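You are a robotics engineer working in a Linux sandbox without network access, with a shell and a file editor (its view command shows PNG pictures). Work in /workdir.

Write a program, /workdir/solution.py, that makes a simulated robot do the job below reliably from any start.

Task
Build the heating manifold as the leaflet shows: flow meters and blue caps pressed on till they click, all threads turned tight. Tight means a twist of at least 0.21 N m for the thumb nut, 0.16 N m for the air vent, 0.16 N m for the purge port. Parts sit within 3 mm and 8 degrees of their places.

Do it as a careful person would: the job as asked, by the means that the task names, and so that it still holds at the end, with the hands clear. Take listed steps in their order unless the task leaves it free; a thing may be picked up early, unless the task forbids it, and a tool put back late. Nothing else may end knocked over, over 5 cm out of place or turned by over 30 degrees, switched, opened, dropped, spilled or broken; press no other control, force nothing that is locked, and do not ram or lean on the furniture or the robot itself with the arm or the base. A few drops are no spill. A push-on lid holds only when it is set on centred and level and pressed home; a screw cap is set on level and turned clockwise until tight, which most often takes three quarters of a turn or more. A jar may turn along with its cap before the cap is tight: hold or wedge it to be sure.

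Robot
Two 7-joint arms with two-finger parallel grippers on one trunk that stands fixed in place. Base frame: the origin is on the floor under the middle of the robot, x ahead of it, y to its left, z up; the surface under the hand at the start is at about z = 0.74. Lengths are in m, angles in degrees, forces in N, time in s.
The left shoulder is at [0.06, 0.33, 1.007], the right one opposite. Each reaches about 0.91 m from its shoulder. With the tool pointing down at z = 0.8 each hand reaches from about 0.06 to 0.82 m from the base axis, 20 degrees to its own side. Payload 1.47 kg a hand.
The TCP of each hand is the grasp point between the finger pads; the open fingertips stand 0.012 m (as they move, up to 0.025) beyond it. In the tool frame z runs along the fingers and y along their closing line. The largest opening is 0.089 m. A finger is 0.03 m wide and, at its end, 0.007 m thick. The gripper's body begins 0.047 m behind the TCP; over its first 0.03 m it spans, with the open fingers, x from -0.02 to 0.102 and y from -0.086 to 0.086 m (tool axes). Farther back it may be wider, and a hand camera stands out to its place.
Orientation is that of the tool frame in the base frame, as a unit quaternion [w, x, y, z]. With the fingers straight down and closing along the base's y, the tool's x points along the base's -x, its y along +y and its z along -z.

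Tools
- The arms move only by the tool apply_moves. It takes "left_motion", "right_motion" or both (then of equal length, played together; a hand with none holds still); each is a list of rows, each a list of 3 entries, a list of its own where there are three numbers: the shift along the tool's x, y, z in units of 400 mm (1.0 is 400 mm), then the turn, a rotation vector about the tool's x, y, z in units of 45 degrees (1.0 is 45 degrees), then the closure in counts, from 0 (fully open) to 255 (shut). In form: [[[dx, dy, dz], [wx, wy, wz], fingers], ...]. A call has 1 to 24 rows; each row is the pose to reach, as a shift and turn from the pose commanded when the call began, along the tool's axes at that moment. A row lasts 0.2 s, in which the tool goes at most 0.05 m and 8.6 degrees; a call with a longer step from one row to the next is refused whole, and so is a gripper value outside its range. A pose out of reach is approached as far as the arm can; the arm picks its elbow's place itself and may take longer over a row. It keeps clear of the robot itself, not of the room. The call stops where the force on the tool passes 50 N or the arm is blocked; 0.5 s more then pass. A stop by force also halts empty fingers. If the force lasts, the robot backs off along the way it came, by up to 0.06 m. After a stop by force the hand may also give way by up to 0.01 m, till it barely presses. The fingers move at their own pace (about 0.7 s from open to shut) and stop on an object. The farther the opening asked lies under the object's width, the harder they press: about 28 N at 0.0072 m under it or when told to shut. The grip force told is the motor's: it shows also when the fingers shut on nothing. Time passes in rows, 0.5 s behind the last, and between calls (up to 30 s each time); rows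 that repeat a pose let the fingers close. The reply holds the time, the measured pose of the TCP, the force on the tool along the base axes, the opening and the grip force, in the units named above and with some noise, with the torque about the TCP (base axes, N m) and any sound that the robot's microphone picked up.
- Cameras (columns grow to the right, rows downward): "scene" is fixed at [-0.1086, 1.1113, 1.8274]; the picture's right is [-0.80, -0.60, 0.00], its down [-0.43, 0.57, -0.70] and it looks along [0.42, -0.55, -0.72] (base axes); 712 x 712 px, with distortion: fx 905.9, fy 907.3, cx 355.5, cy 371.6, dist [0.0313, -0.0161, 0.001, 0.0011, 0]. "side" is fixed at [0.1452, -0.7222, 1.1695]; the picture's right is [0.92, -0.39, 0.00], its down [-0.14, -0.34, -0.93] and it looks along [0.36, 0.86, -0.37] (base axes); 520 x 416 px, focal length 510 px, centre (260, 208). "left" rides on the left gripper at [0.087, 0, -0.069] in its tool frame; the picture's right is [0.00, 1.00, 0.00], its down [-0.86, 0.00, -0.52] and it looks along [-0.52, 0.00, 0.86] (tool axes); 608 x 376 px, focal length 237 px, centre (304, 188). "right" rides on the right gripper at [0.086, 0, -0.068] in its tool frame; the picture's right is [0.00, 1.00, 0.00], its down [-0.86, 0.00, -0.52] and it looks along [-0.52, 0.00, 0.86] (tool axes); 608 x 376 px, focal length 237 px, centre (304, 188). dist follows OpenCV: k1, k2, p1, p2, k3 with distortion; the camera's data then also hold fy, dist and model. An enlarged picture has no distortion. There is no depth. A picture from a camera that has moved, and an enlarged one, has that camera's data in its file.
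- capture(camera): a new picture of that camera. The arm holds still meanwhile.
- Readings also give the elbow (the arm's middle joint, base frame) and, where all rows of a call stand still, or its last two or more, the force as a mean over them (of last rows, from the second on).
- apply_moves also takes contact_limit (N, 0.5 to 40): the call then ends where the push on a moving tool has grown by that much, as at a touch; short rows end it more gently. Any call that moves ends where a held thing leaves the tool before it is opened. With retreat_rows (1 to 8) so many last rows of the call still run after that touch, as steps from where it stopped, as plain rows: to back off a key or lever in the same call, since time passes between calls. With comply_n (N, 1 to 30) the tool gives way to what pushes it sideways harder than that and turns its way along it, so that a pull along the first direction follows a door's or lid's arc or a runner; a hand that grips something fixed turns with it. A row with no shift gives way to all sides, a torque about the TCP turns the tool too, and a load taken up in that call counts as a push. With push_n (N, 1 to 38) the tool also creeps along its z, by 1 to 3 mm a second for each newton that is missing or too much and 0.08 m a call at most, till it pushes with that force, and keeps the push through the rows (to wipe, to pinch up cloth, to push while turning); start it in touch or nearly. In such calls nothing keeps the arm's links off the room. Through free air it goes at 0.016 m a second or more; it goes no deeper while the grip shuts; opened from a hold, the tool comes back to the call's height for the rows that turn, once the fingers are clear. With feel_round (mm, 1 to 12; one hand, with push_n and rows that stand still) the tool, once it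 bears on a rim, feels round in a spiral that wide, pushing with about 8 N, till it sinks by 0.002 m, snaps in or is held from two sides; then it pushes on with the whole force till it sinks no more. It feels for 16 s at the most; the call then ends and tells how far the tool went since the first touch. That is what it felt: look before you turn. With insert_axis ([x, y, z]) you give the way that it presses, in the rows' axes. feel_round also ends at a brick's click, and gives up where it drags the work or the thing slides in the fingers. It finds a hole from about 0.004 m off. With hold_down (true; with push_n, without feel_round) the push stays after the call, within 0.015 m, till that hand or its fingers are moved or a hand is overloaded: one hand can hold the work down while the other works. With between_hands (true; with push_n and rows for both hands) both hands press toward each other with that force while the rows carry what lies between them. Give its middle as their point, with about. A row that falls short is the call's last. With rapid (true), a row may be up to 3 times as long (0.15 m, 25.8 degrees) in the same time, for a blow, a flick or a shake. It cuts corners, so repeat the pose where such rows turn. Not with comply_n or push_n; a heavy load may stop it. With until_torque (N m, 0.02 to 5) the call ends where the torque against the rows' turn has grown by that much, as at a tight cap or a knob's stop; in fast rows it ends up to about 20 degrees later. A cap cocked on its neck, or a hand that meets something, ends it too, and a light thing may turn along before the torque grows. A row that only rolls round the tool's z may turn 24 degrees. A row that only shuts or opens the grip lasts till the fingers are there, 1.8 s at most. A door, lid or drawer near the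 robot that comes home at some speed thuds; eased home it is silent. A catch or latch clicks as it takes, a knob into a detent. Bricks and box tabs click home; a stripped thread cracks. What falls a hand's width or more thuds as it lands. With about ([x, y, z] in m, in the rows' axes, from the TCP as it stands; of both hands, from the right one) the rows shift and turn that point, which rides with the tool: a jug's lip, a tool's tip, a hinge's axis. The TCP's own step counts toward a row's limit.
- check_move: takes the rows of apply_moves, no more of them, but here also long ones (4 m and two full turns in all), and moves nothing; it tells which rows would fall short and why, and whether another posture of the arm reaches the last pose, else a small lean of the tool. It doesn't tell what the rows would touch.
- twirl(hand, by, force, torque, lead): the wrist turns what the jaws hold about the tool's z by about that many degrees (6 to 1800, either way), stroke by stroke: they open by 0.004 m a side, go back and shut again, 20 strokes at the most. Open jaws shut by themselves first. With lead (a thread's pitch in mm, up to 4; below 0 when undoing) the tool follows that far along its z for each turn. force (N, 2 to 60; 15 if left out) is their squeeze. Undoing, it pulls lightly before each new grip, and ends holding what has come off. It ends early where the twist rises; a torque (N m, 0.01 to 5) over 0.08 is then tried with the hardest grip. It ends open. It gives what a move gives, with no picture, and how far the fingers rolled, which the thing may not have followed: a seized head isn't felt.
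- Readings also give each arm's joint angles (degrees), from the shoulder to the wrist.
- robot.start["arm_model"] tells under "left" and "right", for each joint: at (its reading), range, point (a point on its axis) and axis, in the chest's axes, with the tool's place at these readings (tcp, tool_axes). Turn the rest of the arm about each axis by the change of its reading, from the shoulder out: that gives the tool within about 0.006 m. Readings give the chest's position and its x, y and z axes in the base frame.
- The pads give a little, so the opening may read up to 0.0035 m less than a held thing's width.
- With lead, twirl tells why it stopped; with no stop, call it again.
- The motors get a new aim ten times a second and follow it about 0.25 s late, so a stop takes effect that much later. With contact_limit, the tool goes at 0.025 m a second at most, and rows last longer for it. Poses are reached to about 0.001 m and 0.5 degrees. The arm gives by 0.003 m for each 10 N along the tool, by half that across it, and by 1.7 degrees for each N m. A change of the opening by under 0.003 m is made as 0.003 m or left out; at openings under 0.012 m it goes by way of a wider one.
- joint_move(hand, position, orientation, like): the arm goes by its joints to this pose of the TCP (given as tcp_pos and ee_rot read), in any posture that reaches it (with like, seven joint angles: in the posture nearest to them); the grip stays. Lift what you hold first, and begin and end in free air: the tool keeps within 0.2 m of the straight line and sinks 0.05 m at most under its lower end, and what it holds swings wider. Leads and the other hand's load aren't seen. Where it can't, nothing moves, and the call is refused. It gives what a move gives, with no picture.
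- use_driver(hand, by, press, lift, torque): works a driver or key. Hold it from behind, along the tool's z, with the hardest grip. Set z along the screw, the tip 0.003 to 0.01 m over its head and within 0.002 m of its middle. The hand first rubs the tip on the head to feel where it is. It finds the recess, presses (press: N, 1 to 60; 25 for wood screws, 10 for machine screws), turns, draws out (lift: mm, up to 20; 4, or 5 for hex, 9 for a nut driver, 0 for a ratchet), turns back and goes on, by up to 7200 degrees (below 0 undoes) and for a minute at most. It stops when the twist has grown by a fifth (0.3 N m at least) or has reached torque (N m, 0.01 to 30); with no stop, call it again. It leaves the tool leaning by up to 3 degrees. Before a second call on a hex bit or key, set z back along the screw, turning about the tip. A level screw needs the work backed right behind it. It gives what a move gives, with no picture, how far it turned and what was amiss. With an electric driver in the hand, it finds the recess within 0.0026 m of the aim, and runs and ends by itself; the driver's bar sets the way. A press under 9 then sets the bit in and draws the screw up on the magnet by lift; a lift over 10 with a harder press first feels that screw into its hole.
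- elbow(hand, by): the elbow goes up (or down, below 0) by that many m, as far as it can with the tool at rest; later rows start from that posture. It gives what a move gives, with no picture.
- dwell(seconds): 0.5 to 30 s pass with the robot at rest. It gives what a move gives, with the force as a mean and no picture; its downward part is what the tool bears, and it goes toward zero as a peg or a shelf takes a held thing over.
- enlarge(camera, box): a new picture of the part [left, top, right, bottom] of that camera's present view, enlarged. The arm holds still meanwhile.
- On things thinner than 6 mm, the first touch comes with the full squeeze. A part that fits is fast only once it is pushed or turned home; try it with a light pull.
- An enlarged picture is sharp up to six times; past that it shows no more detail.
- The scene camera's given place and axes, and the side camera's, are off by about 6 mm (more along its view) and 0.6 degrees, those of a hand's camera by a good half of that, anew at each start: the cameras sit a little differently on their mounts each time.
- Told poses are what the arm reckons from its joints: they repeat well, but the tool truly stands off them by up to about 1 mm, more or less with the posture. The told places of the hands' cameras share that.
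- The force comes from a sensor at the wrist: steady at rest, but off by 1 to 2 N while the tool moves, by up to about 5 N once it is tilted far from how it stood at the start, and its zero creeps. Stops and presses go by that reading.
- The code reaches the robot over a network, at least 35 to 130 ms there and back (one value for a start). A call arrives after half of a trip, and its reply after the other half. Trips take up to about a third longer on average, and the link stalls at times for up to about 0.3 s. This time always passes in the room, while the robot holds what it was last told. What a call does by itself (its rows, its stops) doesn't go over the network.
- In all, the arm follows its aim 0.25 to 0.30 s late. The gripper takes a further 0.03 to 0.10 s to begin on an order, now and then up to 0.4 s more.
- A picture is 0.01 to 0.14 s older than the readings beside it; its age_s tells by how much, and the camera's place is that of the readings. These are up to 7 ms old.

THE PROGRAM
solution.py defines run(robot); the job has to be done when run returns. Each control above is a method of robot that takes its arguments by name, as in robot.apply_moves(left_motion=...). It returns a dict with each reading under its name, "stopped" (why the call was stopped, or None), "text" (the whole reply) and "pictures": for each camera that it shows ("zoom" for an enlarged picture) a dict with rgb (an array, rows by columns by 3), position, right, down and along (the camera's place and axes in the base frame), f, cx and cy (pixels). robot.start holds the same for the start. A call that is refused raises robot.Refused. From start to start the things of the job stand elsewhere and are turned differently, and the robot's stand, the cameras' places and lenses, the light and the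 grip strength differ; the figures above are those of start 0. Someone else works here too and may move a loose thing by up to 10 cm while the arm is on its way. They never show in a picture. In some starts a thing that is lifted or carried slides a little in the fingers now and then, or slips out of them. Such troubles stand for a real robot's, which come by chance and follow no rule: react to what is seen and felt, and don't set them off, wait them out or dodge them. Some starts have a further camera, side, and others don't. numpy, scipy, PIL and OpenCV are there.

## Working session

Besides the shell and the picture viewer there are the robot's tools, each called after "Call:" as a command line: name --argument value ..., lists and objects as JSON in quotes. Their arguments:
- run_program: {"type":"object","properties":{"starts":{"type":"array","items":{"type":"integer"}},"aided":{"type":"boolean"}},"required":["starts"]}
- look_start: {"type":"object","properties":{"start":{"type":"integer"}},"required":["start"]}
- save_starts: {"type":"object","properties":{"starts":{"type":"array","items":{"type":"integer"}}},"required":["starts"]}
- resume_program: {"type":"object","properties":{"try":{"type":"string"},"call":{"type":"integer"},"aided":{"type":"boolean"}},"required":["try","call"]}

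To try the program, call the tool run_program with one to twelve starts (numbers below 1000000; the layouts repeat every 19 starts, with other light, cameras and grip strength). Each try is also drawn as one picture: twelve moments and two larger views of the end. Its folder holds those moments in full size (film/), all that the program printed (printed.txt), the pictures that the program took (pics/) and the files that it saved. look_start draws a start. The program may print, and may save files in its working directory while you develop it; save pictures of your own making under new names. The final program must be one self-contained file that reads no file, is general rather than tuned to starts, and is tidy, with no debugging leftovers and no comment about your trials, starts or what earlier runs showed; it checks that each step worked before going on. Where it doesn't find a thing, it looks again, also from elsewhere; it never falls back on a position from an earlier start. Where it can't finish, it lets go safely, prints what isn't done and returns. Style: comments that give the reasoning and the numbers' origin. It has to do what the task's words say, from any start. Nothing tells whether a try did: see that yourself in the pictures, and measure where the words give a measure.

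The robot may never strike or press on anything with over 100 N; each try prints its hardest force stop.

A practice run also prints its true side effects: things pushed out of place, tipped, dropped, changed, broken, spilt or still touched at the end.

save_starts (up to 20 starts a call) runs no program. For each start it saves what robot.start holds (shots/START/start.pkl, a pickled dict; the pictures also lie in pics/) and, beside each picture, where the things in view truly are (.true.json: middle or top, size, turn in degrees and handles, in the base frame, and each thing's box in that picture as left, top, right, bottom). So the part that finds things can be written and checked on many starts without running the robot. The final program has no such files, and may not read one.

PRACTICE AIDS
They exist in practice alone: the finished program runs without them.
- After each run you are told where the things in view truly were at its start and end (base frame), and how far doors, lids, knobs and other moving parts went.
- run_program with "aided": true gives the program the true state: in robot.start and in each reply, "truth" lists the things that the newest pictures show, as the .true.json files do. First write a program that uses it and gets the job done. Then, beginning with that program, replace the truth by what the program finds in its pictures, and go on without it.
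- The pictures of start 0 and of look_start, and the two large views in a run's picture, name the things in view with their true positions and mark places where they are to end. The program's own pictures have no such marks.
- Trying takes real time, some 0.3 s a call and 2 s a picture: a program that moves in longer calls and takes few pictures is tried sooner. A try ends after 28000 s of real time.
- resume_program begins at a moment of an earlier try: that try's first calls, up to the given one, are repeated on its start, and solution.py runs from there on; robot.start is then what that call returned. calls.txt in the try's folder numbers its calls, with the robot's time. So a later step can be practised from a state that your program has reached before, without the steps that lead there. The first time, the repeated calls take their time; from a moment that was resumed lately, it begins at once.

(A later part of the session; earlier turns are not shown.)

Call:
run_program --starts '[0,1,3,7,21,28,29,31,32,37]' --aided true

```text
start 0: the program ran to its end; ended at 1945 s after 858 calls; force stops 0; side effects: none; picture: runs/026_start0/film.png
truly, at the start (base frame, m): back plate middle [0.452, 0.273, 0.777], turned -90.0 degrees; supply bar middle [0.451, 0.473, 0.764], turned 0.0 degrees; return bar middle [0.49, 0.0, 0.764], turned -1.0 degrees; clamp strap middle [0.322, 0.348, 0.745], turned -7.0 degrees; clamp strap middle [0.312, 0.21, 0.745], turned -9.0 degrees; lock ring middle [0.297, 0.681, 0.746], turned 53.0 degrees; valve insert middle [0.298, -0.233, 0.754], turned 32.0 degrees; lock ring middle [0.33, 0.738, 0.746], turned 57.0 degrees; valve insert middle [0.317, 0.072, 0.754], turned 54.0 degrees; lock ring middle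 [0.491, 0.655, 0.746], turned -175.0 degrees; valve insert middle [0.421, 0.087, 0.754], turned 44.0 degrees; thumb nut middle [0.607, 0.14, 0.747], turned 133.0 degrees; thumb nut middle [0.673, -0.105, 0.747], turned 84.0 degrees; flow meter middle [0.672, 0.62, 0.749], turned 134.0 degrees; valve cap middle [0.464, -0.289, 0.756], turned 177.0 degrees; flow meter middle [0.369, 0.663, 0.749], turned -164.0 degrees
truly, at the end (base frame, m): back plate middle [0.452, 0.273, 0.777], turned -90.0 degrees; supply bar middle [0.403, 0.283, 0.778], turned -90.0 degrees; return bar middle [0.502, 0.283, 0.778], turned -90.0 degrees; clamp strap middle [0.452, 0.151, 0.793], turned -91.0 degrees; clamp strap middle [0.452, 0.395, 0.793], turned 90.0 degrees; lock ring middle [0.41, 0.254, 0.816], turned -54.0 degrees; valve insert middle [0.494, 0.254, 0.804], turned 42.0 degrees; lock ring middle [0.411, 0.355, 0.816], turned -2.0 degrees; valve insert middle [0.496, 0.354, 0.804], turned 102.0 degrees; lock ring middle [0.41, 0.304, 0.816], turned 110.0 degrees; valve insert middle [0.494, 0.304, 0.804], turned 60.0 degrees; thumb nut middle [0.453, 0.395, 0.805], turned 134.0 degrees; thumb nut middle [0.451, 0.151, 0.805], turned 83.0 degrees; flow meter middle [0.411, 0.354, 0.819], turned 59.0 degrees; valve cap middle [0.495, 0.254, 0.809], turned -157.0 degrees; flow meter middle [0.41, 0.304, 0.819], turned 30.0 degrees
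Looking again: the right arm refused a move: row 6 steps farther than a row can; nothing moved.
Looking again: the air vent has not stayed where it was put.
The manifold is built.

start 1: the program ran to its end; ended at 1619 s after 834 calls; force stops 0; side effects: none; picture: runs/026_start1/film.png
truly, at the start (base frame, m): back plate middle [0.404, 0.171, 0.777], turned -94.0 degrees; supply bar middle [0.456, 0.397, 0.764], turned 0.0 degrees; return bar middle [0.398, -0.053, 0.764], turned 4.0 degrees; clamp strap middle [0.245, 0.327, 0.745], turned 167.0 degrees; clamp strap middle [0.254, 0.145, 0.745], turned -14.0 degrees; lock ring middle [0.632, 0.629, 0.746], turned -114.0 degrees; valve insert middle [0.506, -0.222, 0.754], turned 6.0 degrees; lock ring middle [0.232, 0.464, 0.746], turned -172.0 degrees; valve insert middle [0.595, 0.101, 0.754], turned -151.0 degrees; lock ring middle [0.399, 0.595, 0.746], turned -47.0 degrees; valve insert middle [0.262, -0.206, 0.754], turned 130.0 degrees; thumb nut middle [0.567, 0.181, 0.747], turned 62.0 degrees; thumb nut middle [0.565, 0.293, 0.747], turned -155.0 degrees; flow meter middle [0.646, 0.488, 0.749], turned -140.0 degrees; valve cap middle [0.579, -0.139, 0.756], turned -165.0 degrees; flow meter middle [0.285, 0.634, 0.749], turned -85.0 degrees
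truly, at the end (base frame, m): back plate middle [0.404, 0.171, 0.777], turned -94.0 degrees; supply bar middle [0.355, 0.184, 0.778], turned -95.0 degrees; return bar middle [0.454, 0.176, 0.778], turned -95.0 degrees; clamp strap middle [0.394, 0.049, 0.793], turned 86.0 degrees; clamp strap middle [0.414, 0.292, 0.793], turned 86.0 degrees; lock ring middle [0.367, 0.254, 0.816], turned -163.0 degrees; valve insert middle [0.448, 0.197, 0.804], turned 44.0 degrees; lock ring middle [0.36, 0.154, 0.816], turned 92.0 degrees; valve insert middle [0.452, 0.247, 0.804], turned -111.0 degrees; lock ring middle [0.365, 0.204, 0.816], turned -171.0 degrees; valve insert middle [0.233, -0.124, 0.75], turned 168.0 degrees; thumb nut middle [0.413, 0.292, 0.805], turned 43.0 degrees; thumb nut middle [0.394, 0.049, 0.805], turned 142.0 degrees; flow meter middle [0.364, 0.204, 0.819], turned -4.0 degrees; valve cap middle [0.579, -0.139, 0.756], turned -165.0 degrees; flow meter middle [0.368, 0.254, 0.819], turned -20.0 degrees
Looking again: the valve insert is not between the fingers, which shut to 0 mm.
Looking again: the valve insert is not where it was.
Looking again: the valve insert is not where it was.
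Looking again: no valve insert is in sight.
Looking again: no valve insert is in sight.
Looking again: no valve insert is in sight.
Looking again: no valve insert is in sight.
Looking again: no valve insert is in sight.
Looking again: no valve insert is in sight.
Looking again: no valve insert is in sight.
Looking again: no valve insert is in sight.
Looking again: no valve insert is in sight.
Not fitted: valve insert, valve cap, valve cap, valve cap, purge port, air vent

start 3: the program ran to its end; ended at 1793 s after 781 calls; force stops 0; side effects: none; picture: runs/026_start3/film.png
truly, at the start (base frame, m): back plate middle [0.415, 0.145, 0.777], turned -90.0 degrees; supply bar middle [0.442, 0.366, 0.764], turned 2.0 degrees; return bar middle [0.401, -0.082, 0.764], turned 0.0 degrees; clamp strap middle [0.592, 0.23, 0.745], turned -158.0 degrees; clamp strap middle [0.272, 0.012, 0.745], turned -130.0 degrees; lock ring middle [0.379, 0.579, 0.746], turned -151.0 degrees; valve insert middle [0.29, -0.365, 0.754], turned -82.0 degrees; lock ring middle [0.287, 0.297, 0.746], turned -123.0 degrees; valve insert middle [0.539, 0.038, 0.754], turned 165.0 degrees; lock ring middle [0.228, 0.393, 0.746], turned 173.0 degrees; valve insert middle [0.585, -0.16, 0.754], turned -10.0 degrees; thumb nut middle [0.584, 0.525, 0.747], turned 88.0 degrees; thumb nut middle [0.599, -0.02, 0.747], turned -33.0 degrees; flow meter middle [0.24, 0.159, 0.749], turned -73.0 degrees; valve cap middle [0.565, -0.264, 0.756], turned 135.0 degrees; flow meter middle [0.322, 0.659, 0.749], turned -132.0 degrees
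truly, at the end (base frame, m): back plate middle [0.415, 0.145, 0.777], turned -90.0 degrees; supply bar middle [0.365, 0.155, 0.778], turned -90.0 degrees; return bar middle [0.465, 0.155, 0.778], turned -90.0 degrees; clamp strap middle [0.415, 0.024, 0.793], turned -90.0 degrees; clamp strap middle [0.415, 0.268, 0.793], turned -90.0 degrees; lock ring middle [0.373, 0.226, 0.816], turned 150.0 degrees; valve insert middle [0.457, 0.126, 0.804], turned 3.0 degrees; lock ring middle [0.373, 0.176, 0.816], turned -167.0 degrees; valve insert middle [0.457, 0.226, 0.804], turned 171.0 degrees; lock ring middle [0.373, 0.127, 0.816], turned 116.0 degrees; valve insert middle [0.457, 0.176, 0.804], turned 26.0 degrees; thumb nut middle [0.415, 0.267, 0.805], turned 32.0 degrees; thumb nut middle [0.415, 0.023, 0.805], turned -62.0 degrees; flow meter middle [0.373, 0.226, 0.819], turned 75.0 degrees; valve cap middle [0.457, 0.176, 0.809], turned -176.0 degrees; flow meter middle [0.373, 0.176, 0.819], turned 60.0 degrees
Looking again: the flow meter is not between the fingers, which shut to 24 mm.
The manifold is built.

start 7: the program ran to its end; ended at 3714 s after 458 calls; force stops 0; side effects: none; picture: runs/026_start7/film.png
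truly, at the start (base frame, m): back plate middle [0.414, 0.234, 0.777], turned -94.0 degrees; supply bar middle [0.401, 0.473, 0.764], turned 0.0 degrees; return bar middle [0.426, 0.002, 0.764], turned -1.0 degrees; clamp strap middle [0.251, 0.351, 0.745], turned -170.0 degrees; clamp strap middle [0.228, 0.188, 0.745], turned -179.0 degrees; lock ring middle [0.276, 0.666, 0.746], turned 150.0 degrees; valve insert middle [0.376, -0.162, 0.754], turned -113.0 degrees; lock ring middle [0.67, 0.481, 0.746], turned 179.0 degrees; valve insert middle [0.281, 0.136, 0.754], turned 137.0 degrees; lock ring middle [0.551, 0.558, 0.746], turned 47.0 degrees; valve insert middle [0.574, 0.154, 0.754], turned 37.0 degrees; thumb nut middle [0.551, 0.243, 0.747], turned 167.0 degrees; thumb nut middle [0.579, 0.327, 0.747], turned -43.0 degrees; flow meter middle [0.337, 0.42, 0.749], turned 146.0 degrees; valve cap middle [0.38, -0.258, 0.756], turned -84.0 degrees; flow meter middle [0.474, 0.674, 0.749], turned 130.0 degrees
truly, at the end (base frame, m): back plate middle [0.414, 0.234, 0.777], turned -94.0 degrees; supply bar middle [0.365, 0.246, 0.778], turned -94.0 degrees; return bar middle [0.464, 0.239, 0.778], turned -94.0 degrees; clamp strap middle [0.404, 0.111, 0.793], turned 86.0 degrees; clamp strap middle [0.422, 0.356, 0.793], turned -94.0 degrees; lock ring middle [0.276, 0.666, 0.746], turned 150.0 degrees; valve insert middle [0.376, -0.162, 0.754], turned -113.0 degrees; lock ring middle [0.67, 0.481, 0.746], turned 179.0 degrees; valve insert middle [0.281, 0.136, 0.754], turned 137.0 degrees; lock ring middle [0.551, 0.558, 0.746], turned 47.0 degrees; valve insert middle [0.574, 0.154, 0.754], turned 37.0 degrees; thumb nut middle [0.422, 0.355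, 0.805], turned 154.0 degrees; thumb nut middle [0.405, 0.112, 0.805], turned 57.0 degrees; flow meter middle [0.337, 0.42, 0.749], turned 146.0 degrees; valve cap middle [0.38, -0.258, 0.756], turned -84.0 degrees; flow meter middle [0.474, 0.674, 0.749], turned 130.0 degrees
Looking again: the thumb nut slipped out of the left hand.
Not fitted: thumb nut, flow meter, flow meter, flow meter, lock ring, lock ring, lock ring, valve insert, valve insert, valve insert, valve cap, valve cap, valve cap, purge port, air vent

start 21: the program ran to its end; ended at 2320 s after 1112 calls; force stops 0; side effects: none; picture: runs/026_start21/film.png
truly, at the start (base frame, m): back plate middle [0.48, 0.091, 0.777], turned -90.0 degrees; supply bar middle [0.451, 0.323, 0.764], turned 0.0 degrees; return bar middle [0.441, -0.145, 0.764], turned -8.0 degrees; clamp strap middle [0.337, 0.205, 0.745], turned 146.0 degrees; clamp strap middle [0.317, 0.066, 0.745], turned 162.0 degrees; lock ring middle [0.423, 0.544, 0.746], turned -87.0 degrees; valve insert middle [0.676, -0.275, 0.754], turned 101.0 degrees; lock ring middle [0.438, 0.622, 0.746], turned 123.0 degrees; valve insert middle [0.295, -0.029, 0.754], turned -171.0 degrees; lock ring middle [0.374, 0.508, 0.746], turned 117.0 degrees; valve insert middle [0.385, -0.373, 0.754], turned -40.0 degrees; thumb nut middle [0.602, 0.121, 0.747], turned -162.0 degrees; thumb nut middle [0.646, -0.193, 0.747], turned 150.0 degrees; flow meter middle [0.464, 0.482, 0.749], turned -28.0 degrees; valve cap middle [0.287, -0.36, 0.756], turned -71.0 degrees; flow meter middle [0.592, 0.393, 0.749], turned -1.0 degrees
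truly, at the end (base frame, m): back plate middle [0.48, 0.092, 0.777], turned -90.0 degrees; supply bar middle [0.43, 0.1, 0.778], turned -90.0 degrees; return bar middle [0.53, 0.101, 0.778], turned -90.0 degrees; clamp strap middle [0.481, -0.031, 0.793], turned 90.0 degrees; clamp strap middle [0.479, 0.214, 0.793], turned -90.0 degrees; lock ring middle [0.438, 0.121, 0.816], turned -178.0 degrees; valve insert middle [0.522, 0.121, 0.804], turned 162.0 degrees; lock ring middle [0.438, 0.071, 0.816], turned 34.0 degrees; valve insert middle [0.521, 0.172, 0.804], turned -117.0 degrees; lock ring middle [0.437, 0.172, 0.816], turned 58.0 degrees; valve insert middle [0.522, 0.071, 0.804], turned 37.0 degrees; thumb nut middle [0.479, 0.214, 0.805], turned 173.0 degrees; thumb nut middle [0.481, -0.03, 0.805], turned 162.0 degrees; flow meter middle [0.438, 0.071, 0.819], turned 44.0 degrees; valve cap middle [0.522, 0.072, 0.809], turned -13.0 degrees; flow meter middle [0.437, 0.171, 0.819], turned -120.0 degrees
Looking again: there is no way to get at the flow meter.
Looking again: there is no way to get at the flow meter.
Looking again: the flow meter does not go in.
Looking again: the flow meter could not be reached.
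Looking again: the flow meter is not between the fingers, which shut to 24 mm.
Looking again: the flow meter could not be reached.
Looking again: the flow meter could not be reached.
The manifold is built.

start 28: the program ran to its end; ended at 2013 s after 1039 calls; force stops 0; side effects: none; picture: runs/026_start28/film.png
truly, at the start (base frame, m): back plate middle [0.539, 0.272, 0.777], turned -89.0 degrees; supply bar middle [0.551, 0.473, 0.764], turned 0.0 degrees; return bar middle [0.597, -0.011, 0.764], turned -4.0 degrees; clamp strap middle [0.394, 0.337, 0.745], turned 19.0 degrees; clamp strap middle [0.423, 0.173, 0.745], turned 2.0 degrees; lock ring middle [0.658, 0.773, 0.746], turned 150.0 degrees; valve insert middle [0.467, 0.074, 0.754], turned 126.0 degrees; lock ring middle [0.749, 0.552, 0.746], turned 129.0 degrees; valve insert middle [0.787, -0.026, 0.754], turned 135.0 degrees; lock ring middle [0.649, 0.376, 0.746], turned 56.0 degrees; valve insert middle [0.398, 0.064, 0.754], turned 171.0 degrees; thumb nut middle [0.715, 0.268, 0.747], turned 23.0 degrees; thumb nut middle [0.748, 0.165, 0.747], turned -59.0 degrees; flow meter middle [0.47, 0.674, 0.749], turned 174.0 degrees; valve cap middle [0.505, -0.257, 0.756], turned -89.0 degrees; flow meter middle [0.403, 0.63, 0.749], turned 2.0 degrees
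truly, at the end (base frame, m): back plate middle [0.539, 0.272, 0.777], turned -89.0 degrees; supply bar middle [0.489, 0.28, 0.778], turned -89.0 degrees; return bar middle [0.589, 0.282, 0.778], turned -89.0 degrees; clamp strap middle [0.538, 0.394, 0.793], turned 91.0 degrees; clamp strap middle [0.541, 0.149, 0.793], turned 90.0 degrees; lock ring middle [0.498, 0.251, 0.816], turned 79.0 degrees; valve insert middle [0.58, 0.352, 0.804], turned 152.0 degrees; lock ring middle [0.497, 0.301, 0.816], turned 136.0 degrees; valve insert middle [0.787, -0.026, 0.754], turned 135.0 degrees; lock ring middle [0.496, 0.351, 0.816], turned 57.0 degrees; valve insert middle [0.507, -0.002, 0.749], turned 120.0 degrees; thumb nut middle [0.538, 0.394, 0.805], turned -1.0 degrees; thumb nut middle [0.54, 0.15, 0.805], turned -68.0 degrees; flow meter middle [0.497, 0.301, 0.819], turned 61.0 degrees; valve cap middle [0.505, -0.257, 0.756], turned -89.0 degrees; flow meter middle [0.497, 0.251, 0.819], turned -23.0 degrees
Looking again: the flow meter slipped out of the left hand.
Looking again: the flow meter slipped out of the left hand.
Looking again: the valve insert is not where it was.
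Looking again: the valve insert is not between the fingers, which shut to 0 mm.
Looking again: the valve insert is not where it was.
Looking again: the valve insert is not between the fingers, which shut to 0 mm.
Looking again: the valve insert is not between the fingers, which shut to 0 mm.
Looking again: the valve insert is not where it was.
Looking again: the valve insert is not between the fingers, which shut to 0 mm.
Looking again: the valve insert is not between the fingers, which shut to 0 mm.
Looking again: the valve insert is not between the fingers, which shut to 0 mm.
Looking again: the valve insert is not between the fingers, which shut to 0 mm.
Looking again: the valve insert is not between the fingers, which shut to 0 mm.
Looking again: the valve insert is not between the fingers, which shut to 0 mm.
Not fitted: valve insert, valve insert, valve cap, valve cap, valve cap, purge port, air vent

start 29: the program ran to its end; ended at 1934 s after 905 calls; force stops 0; side effects: none; picture: runs/026_start29/film.png
truly, at the start (base frame, m): back plate middle [0.458, 0.157, 0.777], turned -90.0 degrees; supply bar middle [0.451, 0.373, 0.764], turned 0.0 degrees; return bar middle [0.496, -0.068, 0.764], turned -8.0 degrees; clamp strap middle [0.31, 0.215, 0.745], turned 151.0 degrees; clamp strap middle [0.293, 0.076, 0.745], turned -2.0 degrees; lock ring middle [0.626, 0.524, 0.746], turned 46.0 degrees; valve insert middle [0.286, -0.156, 0.754], turned 51.0 degrees; lock ring middle [0.656, 0.348, 0.746], turned 60.0 degrees; valve insert middle [0.357, -0.26, 0.754], turned -96.0 degrees; lock ring middle [0.392, 0.593, 0.746], turned 83.0 degrees; valve insert middle [0.385, -0.302, 0.754], turned 87.0 degrees; thumb nut middle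 [0.607, 0.108, 0.747], turned 155.0 degrees; thumb nut middle [0.65, 0.202, 0.747], turned -111.0 degrees; flow meter middle [0.286, 0.637, 0.749], turned -79.0 degrees; valve cap middle [0.662, -0.227, 0.756], turned -62.0 degrees; flow meter middle [0.536, 0.437, 0.749], turned 173.0 degrees
truly, at the end (base frame, m): back plate middle [0.457, 0.158, 0.777], turned -90.0 degrees; supply bar middle [0.407, 0.166, 0.778], turned -90.0 degrees; return bar middle [0.507, 0.167, 0.778], turned -90.0 degrees; clamp strap middle [0.456, 0.28, 0.793], turned 90.0 degrees; clamp strap middle [0.458, 0.035, 0.793], turned -90.0 degrees; lock ring middle [0.415, 0.237, 0.816], turned 15.0 degrees; valve insert middle [0.499, 0.238, 0.804], turned 67.0 degrees; lock ring middle [0.415, 0.138, 0.816], turned -58.0 degrees; valve insert middle [0.499, 0.138, 0.804], turned -44.0 degrees; lock ring middle [0.414, 0.187, 0.816], turned -6.0 degrees; valve insert middle [0.5, 0.188, 0.804], turned 151.0 degrees; thumb nut middle [0.457, 0.28, 0.805], turned 125.0 degrees; thumb nut middle [0.458, 0.036, 0.805], turned -108.0 degrees; flow meter middle [0.415, 0.237, 0.819], turned -75.0 degrees; valve cap middle [0.499, 0.238, 0.809], turned -55.0 degrees; flow meter middle [0.415, 0.137, 0.819], turned 60.0 degrees
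Looking again: there is no way to get at the flow meter.
Looking again: there is no way to get at the flow meter.
Looking again: there is no way to get at the flow meter.
The manifold is built.

start 31: the program ran to its end; ended at 2153 s after 954 calls; force stops 0; side effects: none; picture: runs/026_start31/film.png
truly, at the start (base frame, m): back plate middle [0.583, 0.268, 0.777], turned -84.0 degrees; supply bar middle [0.531, 0.489, 0.764], turned 0.0 degrees; return bar middle [0.587, -0.008, 0.764], turned 4.0 degrees; clamp strap middle [0.397, 0.33, 0.745], turned -2.0 degrees; clamp strap middle [0.41, 0.177, 0.745], turned -4.0 degrees; lock ring middle [0.787, 0.666, 0.746], turned -67.0 degrees; valve insert middle [0.56, 0.076, 0.754], turned 104.0 degrees; lock ring middle [0.451, 0.752, 0.746], turned 84.0 degrees; valve insert middle [0.587, -0.154, 0.754], turned -161.0 degrees; lock ring middle [0.67, 0.691, 0.746], turned -164.0 degrees; valve insert middle [0.388, -0.161, 0.754], turned -128.0 degrees; thumb nut middle [0.742, 0.116, 0.747], turned 14.0 degrees; thumb nut middle [0.733, 0.212, 0.747], turned 28.0 degrees; flow meter middle [0.609, 0.701, 0.749], turned -71.0 degrees; valve cap middle [0.73, -0.115, 0.756], turned -39.0 degrees; flow meter middle [0.538, 0.66, 0.749], turned -152.0 degrees
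truly, at the end (base frame, m): back plate middle [0.583, 0.268, 0.777], turned -84.0 degrees; supply bar middle [0.532, 0.271, 0.778], turned -84.0 degrees; return bar middle [0.632, 0.281, 0.778], turned -84.0 degrees; clamp strap middle [0.597, 0.145, 0.793], turned -84.0 degrees; clamp strap middle [0.57, 0.388, 0.793], turned 96.0 degrees; lock ring middle [0.544, 0.243, 0.816], turned -105.0 degrees; valve insert middle [0.622, 0.301, 0.804], turned 118.0 degrees; lock ring middle [0.532, 0.342, 0.816], turned 51.0 degrees; valve insert middle [0.627, 0.251, 0.804], turned -119.0 degrees; lock ring middle [0.538, 0.292, 0.816], turned 115.0 degrees; valve insert middle [0.616, 0.351, 0.804], turned -75.0 degrees; thumb nut middle [0.596, 0.146, 0.805], turned -6.0 degrees; thumb nut middle [0.569, 0.389, 0.805], turned 68.0 degrees; flow meter middle [0.532, 0.342, 0.819], turned -54.0 degrees; valve cap middle [0.622, 0.301, 0.809], turned -49.0 degrees; flow meter middle [0.538, 0.292, 0.819], turned 81.0 degrees
Looking again: the thumb nut slipped out of the left hand.
Looking again: the lock ring slipped out of the left hand.
Looking again: the air vent has not stayed where it was put.
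The manifold is built.

start 32: the program ran to its end; ended at 1854 s after 861 calls; force stops 0; side effects: none; picture: runs/026_start32/film.png
truly, at the start (base frame, m): back plate middle [0.528, 0.286, 0.777], turned -89.0 degrees; supply bar middle [0.497, 0.543, 0.764], turned 4.0 degrees; return bar middle [0.501, 0.065, 0.764], turned -1.0 degrees; clamp strap middle [0.411, 0.335, 0.745], turned 3.0 degrees; clamp strap middle [0.338, 0.235, 0.745], turned -6.0 degrees; lock ring middle [0.39, 0.772, 0.746], turned 67.0 degrees; valve insert middle [0.417, 0.126, 0.754], turned 77.0 degrees; lock ring middle [0.623, 0.761, 0.746], turned -96.0 degrees; valve insert middle [0.404, 0.227, 0.754], turned -23.0 degrees; lock ring middle [0.721, 0.613, 0.746], turned -85.0 degrees; valve insert middle [0.337, -0.172, 0.754], turned 64.0 degrees; thumb nut middle [0.642, 0.399, 0.747], turned -95.0 degrees; thumb nut middle [0.697, 0.233, 0.747], turned -82.0 degrees; flow meter middle [0.369, 0.442, 0.749], turned -123.0 degrees; valve cap middle [0.539, -0.21, 0.756], turned 43.0 degrees; flow meter middle [0.456, 0.811, 0.749], turned -150.0 degrees
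truly, at the end (base frame, m): back plate middle [0.528, 0.286, 0.777], turned -89.0 degrees; supply bar middle [0.478, 0.294, 0.778], turned -89.0 degrees; return bar middle [0.578, 0.295, 0.778], turned -89.0 degrees; clamp strap middle [0.53, 0.163, 0.793], turned 91.0 degrees; clamp strap middle [0.526, 0.407, 0.793], turned 91.0 degrees; lock ring middle [0.485, 0.365, 0.816], turned 8.0 degrees; valve insert middle [0.569, 0.366, 0.804], turned 102.0 degrees; lock ring middle [0.485, 0.315, 0.816], turned -171.0 degrees; valve insert middle [0.57, 0.316, 0.804], turned -71.0 degrees; lock ring middle [0.486, 0.266, 0.816], turned -160.0 degrees; valve insert middle [0.57, 0.266, 0.804], turned 63.0 degrees; thumb nut middle [0.526, 0.408, 0.805], turned -91.0 degrees; thumb nut middle [0.529, 0.164, 0.805], turned -78.0 degrees; flow meter middle [0.486, 0.265, 0.819], turned 90.0 degrees; valve cap middle [0.571, 0.266, 0.809], turned 38.0 degrees; flow meter middle [0.485, 0.315, 0.819], turned 60.0 degrees
Looking again: the supply bar is not where it was.
Looking again: there is no way to get at the clamp strap.
Looking again: there is no way to get at the clamp strap.
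Looking again: there is no way to get at the clamp strap.
The manifold is built.

start 37: the program ran to its end; ended at 2332 s after 1119 calls; force stops 0; side effects: none; picture: runs/026_start37/film.png
truly, at the start (base frame, m): back plate middle [0.551, 0.253, 0.777], turned -89.0 degrees; supply bar middle [0.529, 0.488, 0.764], turned -2.0 degrees; return bar middle [0.607, 0.002, 0.764], turned -1.0 degrees; clamp strap middle [0.427, 0.334, 0.745], turned 10.0 degrees; clamp strap middle [0.428, 0.172, 0.745], turned 9.0 degrees; lock ring middle [0.727, 0.608, 0.746], turned 66.0 degrees; valve insert middle [0.381, 0.144, 0.754], turned 104.0 degrees; lock ring middle [0.815, 0.596, 0.746], turned -65.0 degrees; valve insert middle [0.394, 0.067, 0.754], turned -123.0 degrees; lock ring middle [0.68, 0.773, 0.746], turned -127.0 degrees; valve insert middle [0.617, -0.145, 0.754], turned 38.0 degrees; thumb nut middle [0.74, 0.279, 0.747], turned 48.0 degrees; thumb nut middle [0.674, 0.259, 0.747], turned 57.0 degrees; flow meter middle [0.484, 0.771, 0.749], turned -54.0 degrees; valve cap middle [0.712, -0.095, 0.756], turned -26.0 degrees; flow meter middle [0.562, 0.636, 0.749], turned -161.0 degrees
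truly, at the end (base frame, m): back plate middle [0.55, 0.254, 0.777], turned -89.0 degrees; supply bar middle [0.501, 0.262, 0.778], turned -89.0 degrees; return bar middle [0.6, 0.264, 0.778], turned -89.0 degrees; clamp strap middle [0.553, 0.131, 0.793], turned 91.0 degrees; clamp strap middle [0.549, 0.376, 0.793], turned 91.0 degrees; lock ring middle [0.507, 0.333, 0.816], turned 35.0 degrees; valve insert middle [0.591, 0.335, 0.804], turned 120.0 degrees; lock ring middle [0.509, 0.233, 0.816], turned -57.0 degrees; valve insert middle [0.592, 0.285, 0.804], turned -141.0 degrees; lock ring middle [0.508, 0.283, 0.816], turned -165.0 degrees; valve insert middle [0.593, 0.235, 0.804], turned -42.0 degrees; thumb nut middle [0.553, 0.132, 0.805], turned 53.0 degrees; thumb nut middle [0.548, 0.376, 0.805], turned 38.0 degrees; flow meter middle [0.508, 0.283, 0.819], turned -59.0 degrees; valve cap middle [0.593, 0.235, 0.809], turned -42.0 degrees; flow meter middle [0.509, 0.233, 0.819], turned 91.0 degrees
Looking again: the clamp strap is not between the fingers, which shut to 0 mm.
Looking again: the left arm refused a move: row 4 steps farther than a row can; nothing moved.
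Looking again: the flow meter could not be reached.
Looking again: the lock ring slipped out of the left hand.
Looking again: the valve cap does not go in.
The manifold is built.
```

```bash
cd /workdir
cat > tr.sh <<'E'
#!/bin/bash
# tr.sh run [before] [after] [max] : context of troubles
grep -v -E "^[0-9]+ +(heard|line|down)" runs/$1/out.txt | grep -B${2:-3} -A${3:-3} -m${4:-4} -E "TROUBLE|NOT HOME" | cut -c1-${5:-200}
E
chmod +x tr.sh; echo == 7; ./tr.sh 026_start7 4 9 1; echo == 1; ./tr.sh 026_start1 4 4 2; echo == 28; ./tr.sh 026_start28 4 4 5
```

```text
== 7
192 inspect nut n033 0.81 0.2:0.50/0.86 1.6:0.51/0.86 5.2:0.32/0.60 9.7:0.24/0.56 [ 0.1 -0.3] TRUE [ 0.5 -0.4 -0.2] tilt 0/0
192 plan nut left [578.2 327.5   7. ] 4.07 back plate [405.4 110.7] [0, 0] 29.40
195 look nut n034 0.77 (0.90 1.00) [ 0.4 -0.8  0. ] TRUE [ 0.2 -0.5  0. ] tilt 0/0
200   stopped apply_moves stopped in row 4 (left hand): the held thing left the tool; the commanded pose is now the measured one
202 TROUBLE  the thumb nut slipped out of the left hand
227 review  n035 n042
227 group plate 0.59 [0.  1.2 0.2]
227 found  24 (thumb nut [616.1 310.2   7. ] 0.53)
227 plan nut left [616.1 310.2   7. ] 4.75 back plate [405.4 110.7] [0, 0] 29.40
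232 look nut n043 0.59 (0.76 1.00) [ 2.3 -2.2 -0. ]
239 hold nut n044 0.77 0.82 1.96 [ 1.4 -0.1  1.2] [0.  0.3 0. ] TRUE [-2.9 -0.5  0.5] tilt 179/0
246 bear nut 17.4/0.0 16.3/0.6 14.0/0.3 13.4/1.0 11.9/0.5 | 9.97 [  2.4  -0.7 -10. ] [-0.3  0.1 -0. ] 
249 twirl nut 7.37 180.00 the grip shut on nothing
252 inspect nut n045 0.82 -1.1:0.48/0.71 2.4:0.48/0.73 6.8:0.36/0.71 8.7:0.36/0.70 [0.5 0.2] TRUE [-1.  -0.7  0.2] tilt 180/0
== 1
479 bear insert 11.0/1.8 10.3/3.4 8.8/5.0 7.9/7.3 6.9/8.3 3.9/3.7 3.8/9.1 1.0/4.5 0.9/8.7 0.4/5.7 0.4/9.6 -0.9/8.1 -0.9/7.7 -0.9/8.3 | -0.93 [ 0.4 -0.2  0.9] [-1.  -0.3 -8.3] 
482 inspect insert n062 0.81 0.1:0.72/0.87 1.6:0.71/0.86 3.1:0.68/0.82 7.7:0.40/0.56 [-0.3 -0. ] TRUE [-0.7  0.4  0.1] tilt 0/0
482 plan insert right [ 262.  -206.5   14. ] 4.51 return bar [444.1 147.9] [0, 0] 18.80
485 look insert n063 0.74 (0.86 1.00) [-0.4  0.4  0. ] TRUE [ 0.4  0.2 -0. ] tilt 0/0
490 TROUBLE  the valve insert is not between the fingers, which shut to 0 mm
515 review  n064 n071
515 group plate 0.54 [ 0.4 -0.2  0.5]
515 found  23
515 restored insert [ 261.6 -206.1   14. ] 1
515 plan insert right [ 261.6 -206.1   14. ] 4.59 return bar [444.1 147.9] [0, 0] 18.80
518 look insert n072 0.00 (0.00 1.00) [ 0.2 -1.1 -0. ]
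520 TROUBLE  the valve insert is not where it was
548 review  n073 n080
548 group plate 0.56 [ 0.1 -0.4  0.5]
548 found  23
548 restored insert [ 261.6 -206.1   14. ] 2
== 28
262 bear meter 1.6/0.6 1.5/4.5 1.4/10.2 1.4/14.1 1.3/19.5 1.2/22.6 | 0.24 [ 0.5 -0.6 -0.2] [ -5.4  -0.3 -25.8] snap
265 inspect meter n037 0.83 -0.4:0.51/0.87 1.0:0.48/0.85 3.8:0.34/0.68 8.6:0.19/0.51 [-0.2  0.2]
265 plan meter left [470.  673.6   9.6] 8.45 wooden block [445.2 579.6] [45, -49] 15
268 look meter n038 0.76 (0.88 1.00) [-0.1  0.4 -0. ] TRUE [-0.3 -0.   0.5] tilt 94/94
274 TROUBLE  the flow meter slipped out of the left hand
299 review  n039 n046
299 group plate 0.54 [-0.1  0.2  0. ]
299 found  24 (flow meter [462.6 699.1   9.6] 0.62)
299 plan meter left [462.6 699.1   9.6] 7.91 wooden block [505.  579.4] [45, -49] 15
--
393 inspect meter n058 0.78 -0.1:0.28/0.75 0.4:0.28/0.73 7.8:0.20/0.55 8.3:0.19/0.55 [-0.   0.1] TRUE [ 0.2 -0.4 -0.4] tilt 0/0
393 plan meter left [504.4 -89.1  34.9] 10.01 supply bar [497.3 251. ] [0, 0] 15
400 look meter n059 0.42 (0.49 0.99) [-0.5 -0.6 -0. ] TRUE [ 0.2 -1.3 -0.1] tilt 0/0
405   stopped apply_moves stopped in row 9 (left hand): the held thing left the tool; the commanded pose is now the measured one
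407 TROUBLE  the flow meter slipped out of the left hand
432 review  n060 n067
432 group plate 0.58 [-0.4 -0.8  0. ]
432 found  24 (flow meter [499.6  41.4  29. ] 0.38)
432 plan meter left [499.6  41.4  29. ] 4.06 supply bar [497.3 251. ] [0, 0] 15
--
587 bear insert 10.5/0.0 9.8/2.9 9.8/8.0 6.9/2.9 6.9/8.3 4.8/3.4 4.8/7.7 3.0/4.0 3.0/9.5 1.2/5.5 1.2/9.2 -0.8/7.4 -0.8/11.3 | -1.48 [-0.4  0.1  1.5] [-0.1  0.5 -9.1] snap
590 inspect insert n088 0.75 0.1:0.58/0.86 1.6:0.57/0.85 5.3:0.33/0.63 10.0:0.18/0.48 [-0.3  0.3] TRUE [ 0.  -0.3  0.2] tilt 0/0
590 plan insert left [398.   63.5  14. ] 4.27 return bar [580.8 301.7] [0, 0] 18.80
593 look insert n089 0.00 (0.00 1.00) [ 3.  -2.3 -0. ]
595 TROUBLE  the valve insert is not where it was
620 review  n090 n097
620 group plate 0.56 [-0.3  0.8  0. ]
620 found  24 (valve insert [435.7  22.7  14. ] 0.34)
620 plan insert left [435.7  22.7  14. ] 4.62 return bar [580.8 301.7] [0, 0] 18.80
626 look insert n098 0.38 (0.55 1.00) [-1.6 -6.3 -0. ] TRUE [-4.6 -2.8  4. ] tilt 90/0
631 TROUBLE  the valve insert is not between the fingers, which shut to 0 mm
660 review  n099 n106
660 group plate 0.57 [ 0.2 -0.2  0. ]
660 found  23
660 restored insert [398.   63.5  14. ] 1
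660 plan insert left [398.   63.5  14. ] 4.32 return bar [580.8 301.7] [0, 0] 18.80
666 look insert n107 0.00 (0.00 1.00) [ 3.8  0.3 -0. ]
668 TROUBLE  the valve insert is not where it was
694 review  n108 n115
694 group plate 0.54 [-0.2 -0.1  0. ]
694 found  24 (valve insert [457.2  15.2  14. ] 0.31)
694 plan insert left [457.2  15.2  14. ] 4.24 return bar [580.8 301.7] [0, 0] 18.80
```

```bash
cd /workdir && for s in 0 3 31 32; do echo == $s; ./tr.sh 026_start$s 3 4 3 170 | grep -v "review\|group"; done
```

```text
== 0
670 look port n086 0.46 (0.65 1.00) [ 0.3 -0.6  0. ]
679 hold port n087 0.72 0.75 0.70 [-0.5 -0.  -0.5] [ 0.1 -0.  -0.1]
684 bear port 0.8/0.0 0.9/2.9 0.9/3.4 1.0/3.5 | 0.98 [-0.4 -1.2 -1.8] [ 1.9 -0.7 -3. ] 
690 TROUBLE  the right arm refused a move: row 6 steps farther than a row can; nothing moved
717 found  24
717 plan port right [ 583.3 -235.6   13. ] 7.85 wooden block [465.2 -89. ] [45, -45] 26
--
774 hold vent n103 0.72 0.57 1.82 [-0.7  0.   1. ] [-0.   1.1 -0.1]
777 bear vent 1.1/0.0 | 0.26 [-0.2 -0.3 -0.3] [ 0.1  0.1 -1. ] snap
780 rests vent n104 0.24 [12.6 19.8  0. ]
782 TROUBLE  the air vent has not stayed where it was put
809 found  24
809 plan vent right [545.8  77.1  14.9] 7.41 wooden block [464.6 -89.3] [45, -45] 30
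== 3
305 inspect meter n043 0.86 -0.3:0.54/0.87 0.9:0.53/0.86 5.7:0.30/0.62 8.5:0.26/0.60 [ 0.  -0.2] TRUE [ 0.1  0.4 -0.6] tilt 0/0
305 plan meter left [524.4 433.3   9.6] 6.69 None [308.9 110. ] [0, 0] 15
311 look meter n044 0.71 (0.85 1.00) [-0.9 -0.4 -0. ]
316 TROUBLE  the flow meter is not between the fingers, which shut to 24 mm
341 found  24
341 plan meter left [524.1 432.9   9.6] 8.01 None [530.  281.1] [-20, -20] 58.00
== 31
131 inspect strap n022 0.81 -0.2:0.35/0.85 1.9:0.34/0.84 5.2:0.32/0.75 8.3:0.27/0.67 [-0.3  0.1] TRUE [-0.3 -1.   0.2] tilt 0/0
131 plan nut left [734.  211.4   7. ] 4.41 back plate [570.5 389. ] [0, 0] 29.40
134 look nut n023 0.77 (0.90 1.00) [-0.6  0.4  0. ] TRUE [-0.4  0.1  0. ] tilt 0/0
140 TROUBLE  the thumb nut slipped out of the left hand
164 found  24 (thumb nut [733.8 211.6   7. ] 0.73)
164 plan nut left [733.8 211.6   7. ] 4.47 back plate [570.5 389. ] [0, 0] 29.40
--
474 plan ring left [630.1 659.9   6. ] 7.51 supply bar [543.6 242.1] [0, 0] 25.40
477 look ring n071 0.76 (0.90 1.00) [ 0.1 -0.  -0. ] TRUE [-0.  -0.2  0. ] tilt 0/0
482   stopped apply_moves stopped in row 11 (left hand): the held thing left the tool; the commanded pose is now the measured one
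484 TROUBLE  the lock ring slipped out of the left hand
512 found  24 (lock ring [547.  474.8   6.1] 0.69)
512 plan ring left [547.  474.8   6.1] 4.87 supply bar [543.6 242.1] [0, 0] 25.40
--
868 hold vent n120 0.78 0.81 1.65 [-1.5  0.   0.3] [ 0.   0.5 -0.1]
871 bear vent 1.2/0.0 | 0.25 [ 0.3 -0.2 -0.2] [ 0.1  0.1 -0.9] snap
874 rests vent n121 0.20 [-14.3   8.    0. ]
876 TROUBLE  the air vent has not stayed where it was put
902 found  24 (air vent [557.6  60.7  14.9] 0.58)
902 plan vent right [557.6  60.7  14.9] 7.22 wooden block [504.3 -89.6] [45, -45] 30
== 32
46 found  24 0.49
46 plan bar left [505.9 551.7  24. ] 4.62 back plate [486.  285.4] [0, 0] 32.40
50 look bar n011 0.14 (0.33 0.24) [49.3 11.3 -0. ]
52 TROUBLE  the supply bar is not where it was
77 found  24 (supply bar [476.5 558.7  24. ] 0.46)
77 plan bar left [476.5 558.7  24. ] 4.63 back plate [486.5 284.5] [0, 0] 32.40
81 look bar n020 0.52 (0.73 0.54) [-0.8  0.1 -0. ] TRUE [ 0.8 -0.4  0. ] tilt 0/0
--
131 hold strap n027 0.83 0.83 0.51 [-0.5 -0.   0. ] [0.  0.2 0. ] TRUE [-0.2  0.1 -0.1] tilt 0/0
138 bear strap 26.7/0.0 25.3/0.0 23.7/0.3 22.4/0.0 21.0/-0.2 | 19.50 [ -0.1   0.3 -19.5] [-0.1  0.2  0.2] 
143 inspect strap n028 0.82 -0.3:0.29/0.86 1.8:0.31/0.84 5.3:0.28/0.79 8.7:0.26/0.71 [-0.8 -0.2] TRUE [-0.2  0.5 -0. ] tilt 0/0
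143 TROUBLE  there is no way to get at the clamp strap
168 found  24
168 TROUBLE  there is no way to get at the clamp strap
196 found  24
196 TROUBLE  there is no way to get at the clamp strap
```

```bash
cd /workdir && for s in 21 37; do echo == $s; ./tr.sh 026_start$s 4 4 8 170 | grep -v "review\|group"; done
```

```text
== 21
300 hold meter n042 0.87 0.87 0.48 [-0.3  0.   0.3] [-0. -0. -0.]
307 bear meter 13.2/0.0 12.0/-0.0 9.8/0.0 8.7/-0.1 7.7/-0.3 | 5.68 [-0.3  0.1 -5.7] [ 0.  -0.2  0.2] snap
313 bear meter 1.8/0.4 1.7/3.5 1.6/9.7 1.5/13.6 | 0.48 [ 0.4  0.2 -0.5] [ -3.9   0.5 -16.6] snap
316 inspect meter n043 0.84 -0.4:0.47/0.87 1.0:0.45/0.85 5.8:0.29/0.68 8.3:0.25/0.65 [-0.1  0. ]
316 TROUBLE  there is no way to get at the flow meter
342 found  24
342 TROUBLE  there is no way to get at the flow meter
369 found  24
369 plan meter left [463.6 481.8   9.6] 14.10 None [559.5 289.5] [-35, -35] 15
--
486 hold meter n073 0.85 0.84 1.81 [-1.8 -0.1 -0.4] [0.  0.2 0. ] TRUE [-1.8  0.4  4.2] tilt 90/94
492 bear meter 3.2/0.0 3.2/1.7 3.3/6.1 3.3/4.3 3.3/4.5 | 3.28 [-0.8 -0.2 -3.4] [-2.1 -1.  -4. ] snap
495 hold meter n074 0.84 0.83 1.88 [-1.8 -0.  -0.5] [-0.  0. -0.] TRUE [-2.1 -0.   4.9] tilt 90/94
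501 bear meter 3.2/0.0 3.2/2.3 3.1/7.1 3.2/5.3 3.0/4.6 | 3.02 [-0.  -3.3 -3.7] [-1.9 -3.  -4.3] snap
505 TROUBLE  the flow meter does not go in
531 found  24 (lock ring [383.5 608.2   6.1] 0.73) (flow meter [462.6 484.6   9.6] 0.69)
531 plan meter left [462.6 484.6   9.6] 10.12 None [630.  138.9] [-20, -20] 15
535 look meter n083 0.71 (0.82 1.00) [ 0.3  0.2 -0. ] TRUE [ 0.2 -0.2  0.5] tilt 94/94
539 TROUBLE  the flow meter could not be reached
566 found  24
566 plan meter left [463.1 484.6   9.6] 10.79 None [580.  281.1] [20, 20] 15
572 look meter n092 0.70 (0.82 1.00) [ 0.4  0.6 -0. ] TRUE [-0.7  0.1  0.4] tilt 94/94
577 TROUBLE  the flow meter is not between the fingers, which shut to 24 mm
604 found  24
604 plan meter left [463.2 485.7   9.6] 12.11 None [630.  138.9] [0, 0] 15
608 look meter n101 0.70 (0.81 1.00) [ 0.5 -0.2 -0. ] TRUE [ 0.  -0.5  0.6] tilt 94/94
612 TROUBLE  the flow meter could not be reached
636 found  24
636 plan meter left [463.8 486.6   9.6] 13.01 None [400.5 380.5] [0, 0] 15
641 look meter n110 0.69 (0.80 1.00) [ 0.3  0.5 -0. ] TRUE [-0.9  0.3  0.6] tilt 94/94
645 TROUBLE  the flow meter could not be reached
672 found  24
672 plan meter left [464.1 486.9   9.6] 11.52 None [630.  138.9] [-35, -35] 15
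== 37
105 bear strap 27.4/0.0 26.1/-0.1 24.3/-0.1 23.0/-0.2 21.4/-0.2 | 19.91 [ -0.1   0.3 -19.9] [ 0.1 -0.   0.2] 
110 inspect strap n019 0.82 0.1:0.32/0.86 2.6:0.29/0.86 5.1:0.33/0.84 8.1:0.27/0.75 [-0.4  0.2] TRUE [ 0.9  0.1 -0.4] tilt 0/0
110 plan strap left [427.  334.9   5. ] 7.49 back plate [553.6 130.7] [0, 0] 20
113 look strap n020 0.74 (0.87 1.00) [-0.5 -0.4  0. ] TRUE [ 0.6 -0.5  0. ] tilt 0/0
118 TROUBLE  the clamp strap is not between the fingers, which shut to 0 mm
142 found  24 (clamp strap [383.7 301.6   5. ] 0.57)
142 plan strap left [383.7 301.6   5. ] 4.88 back plate [553.6 130.7] [0, 0] 20
--
218 plan meter left [429.3 650.3   9.6] 7.46 wooden block [445.  579.8] [45, -49] 15
221 look meter n038 0.73 (0.84 1.00) [-0.7 -0.  -0. ]
230 hold meter n039 0.84 0.75 0.59 [-0.3 -0.3  0.4] [ 0.1 -0.  -0. ]
233 bear meter 1.4/0.0 | 0.28 [ 0.9 -0.1  0.5] [ 0.6  0.3 -0.8] 
237 TROUBLE  the left arm refused a move: row 4 steps farther than a row can; nothing moved
264 found  24
264 plan meter left [430.8 649.4   9.6] 7.49 wooden block [445.2 579.5] [45, -49] 15
--
368 bear meter 1.2/0.6 1.1/4.5 1.0/9.9 1.0/13.9 0.9/18.8 | 0.21 [-0.2  0.3 -0.2] [ -5.4  -0.8 -20.9] snap
371 inspect meter n059 0.84 -0.4:0.49/0.87 1.0:0.48/0.86 5.0:0.27/0.59 8.8:0.20/0.54 [-0.1 -0.1] TRUE [-0.1 -0.1 -0.4] tilt 0/0
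371 plan meter left [562.5 635.4   9.6] 7.52 None [500.5 -10.5] [0, 0] 15
374 look meter n060 0.73 (0.84 1.00) [-0.3  0.6 -0. ] TRUE [-0.2 -0.1  0.6] tilt 94/94
378 TROUBLE  the flow meter could not be reached
403 found  24
403 plan meter left [562.8 635.3   9.6] 9.29 None [550.5  30.5] [-20, -20] 58.00
--
555 inspect ring n089 0.84 0.1:0.73/0.87 1.8:0.71/0.86 3.5:0.67/0.83 10.1:0.40/0.69 [0.2 0.4] TRUE [ 0.1  0.  -0.6] tilt 0/0
555 plan ring left [815.3 596.1   6.1] 5.68 None [730. 310.] [35, 35] 25.40
558 look ring n090 0.74 (0.90 1.00) [-0.7  0.1  0. ] TRUE [0.3 0.2 0.3] tilt 0/0
563   stopped apply_moves stopped in row 20 (left hand): the held thing left the tool; the commanded pose is now the measured one
565 TROUBLE  the lock ring slipped out of the left hand
591 found  24 (lock ring [723.4 329.1   6. ] 0.74)
591 plan ring left [723.4 329.1   6. ] 4.65 supply bar [509.1 233.1] [0, 0] 25.40
--
871 bear cap 27.4/0.0 25.3/0.1 24.1/0.0 22.3/0.1 21.3/0.1 | 19.72 [ -0.4  -1.7 -19.7] [ 0.4  0.2 -0.8] snap
878 hold cap n128 0.76 0.79 2.15 [-1.5 -0.   1. ] [-0.  -0.6 -0. ]
880 hold cap n129 0.78 0.79 1.14 [-0.7 -0.1  0.7] [-0.1 -0.4 -0. ]
883 bear cap 1.6/0.0 | 0.27 [ 0.3  0.1 -0.3] [-0.3  0.2 -1.4] snap
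887 TROUBLE  the valve cap does not go in
912 found  24
912 plan cap left [628.6  10.3  15.5] 7.68 return bar [592.8 284.8] [0, 0] 30
```

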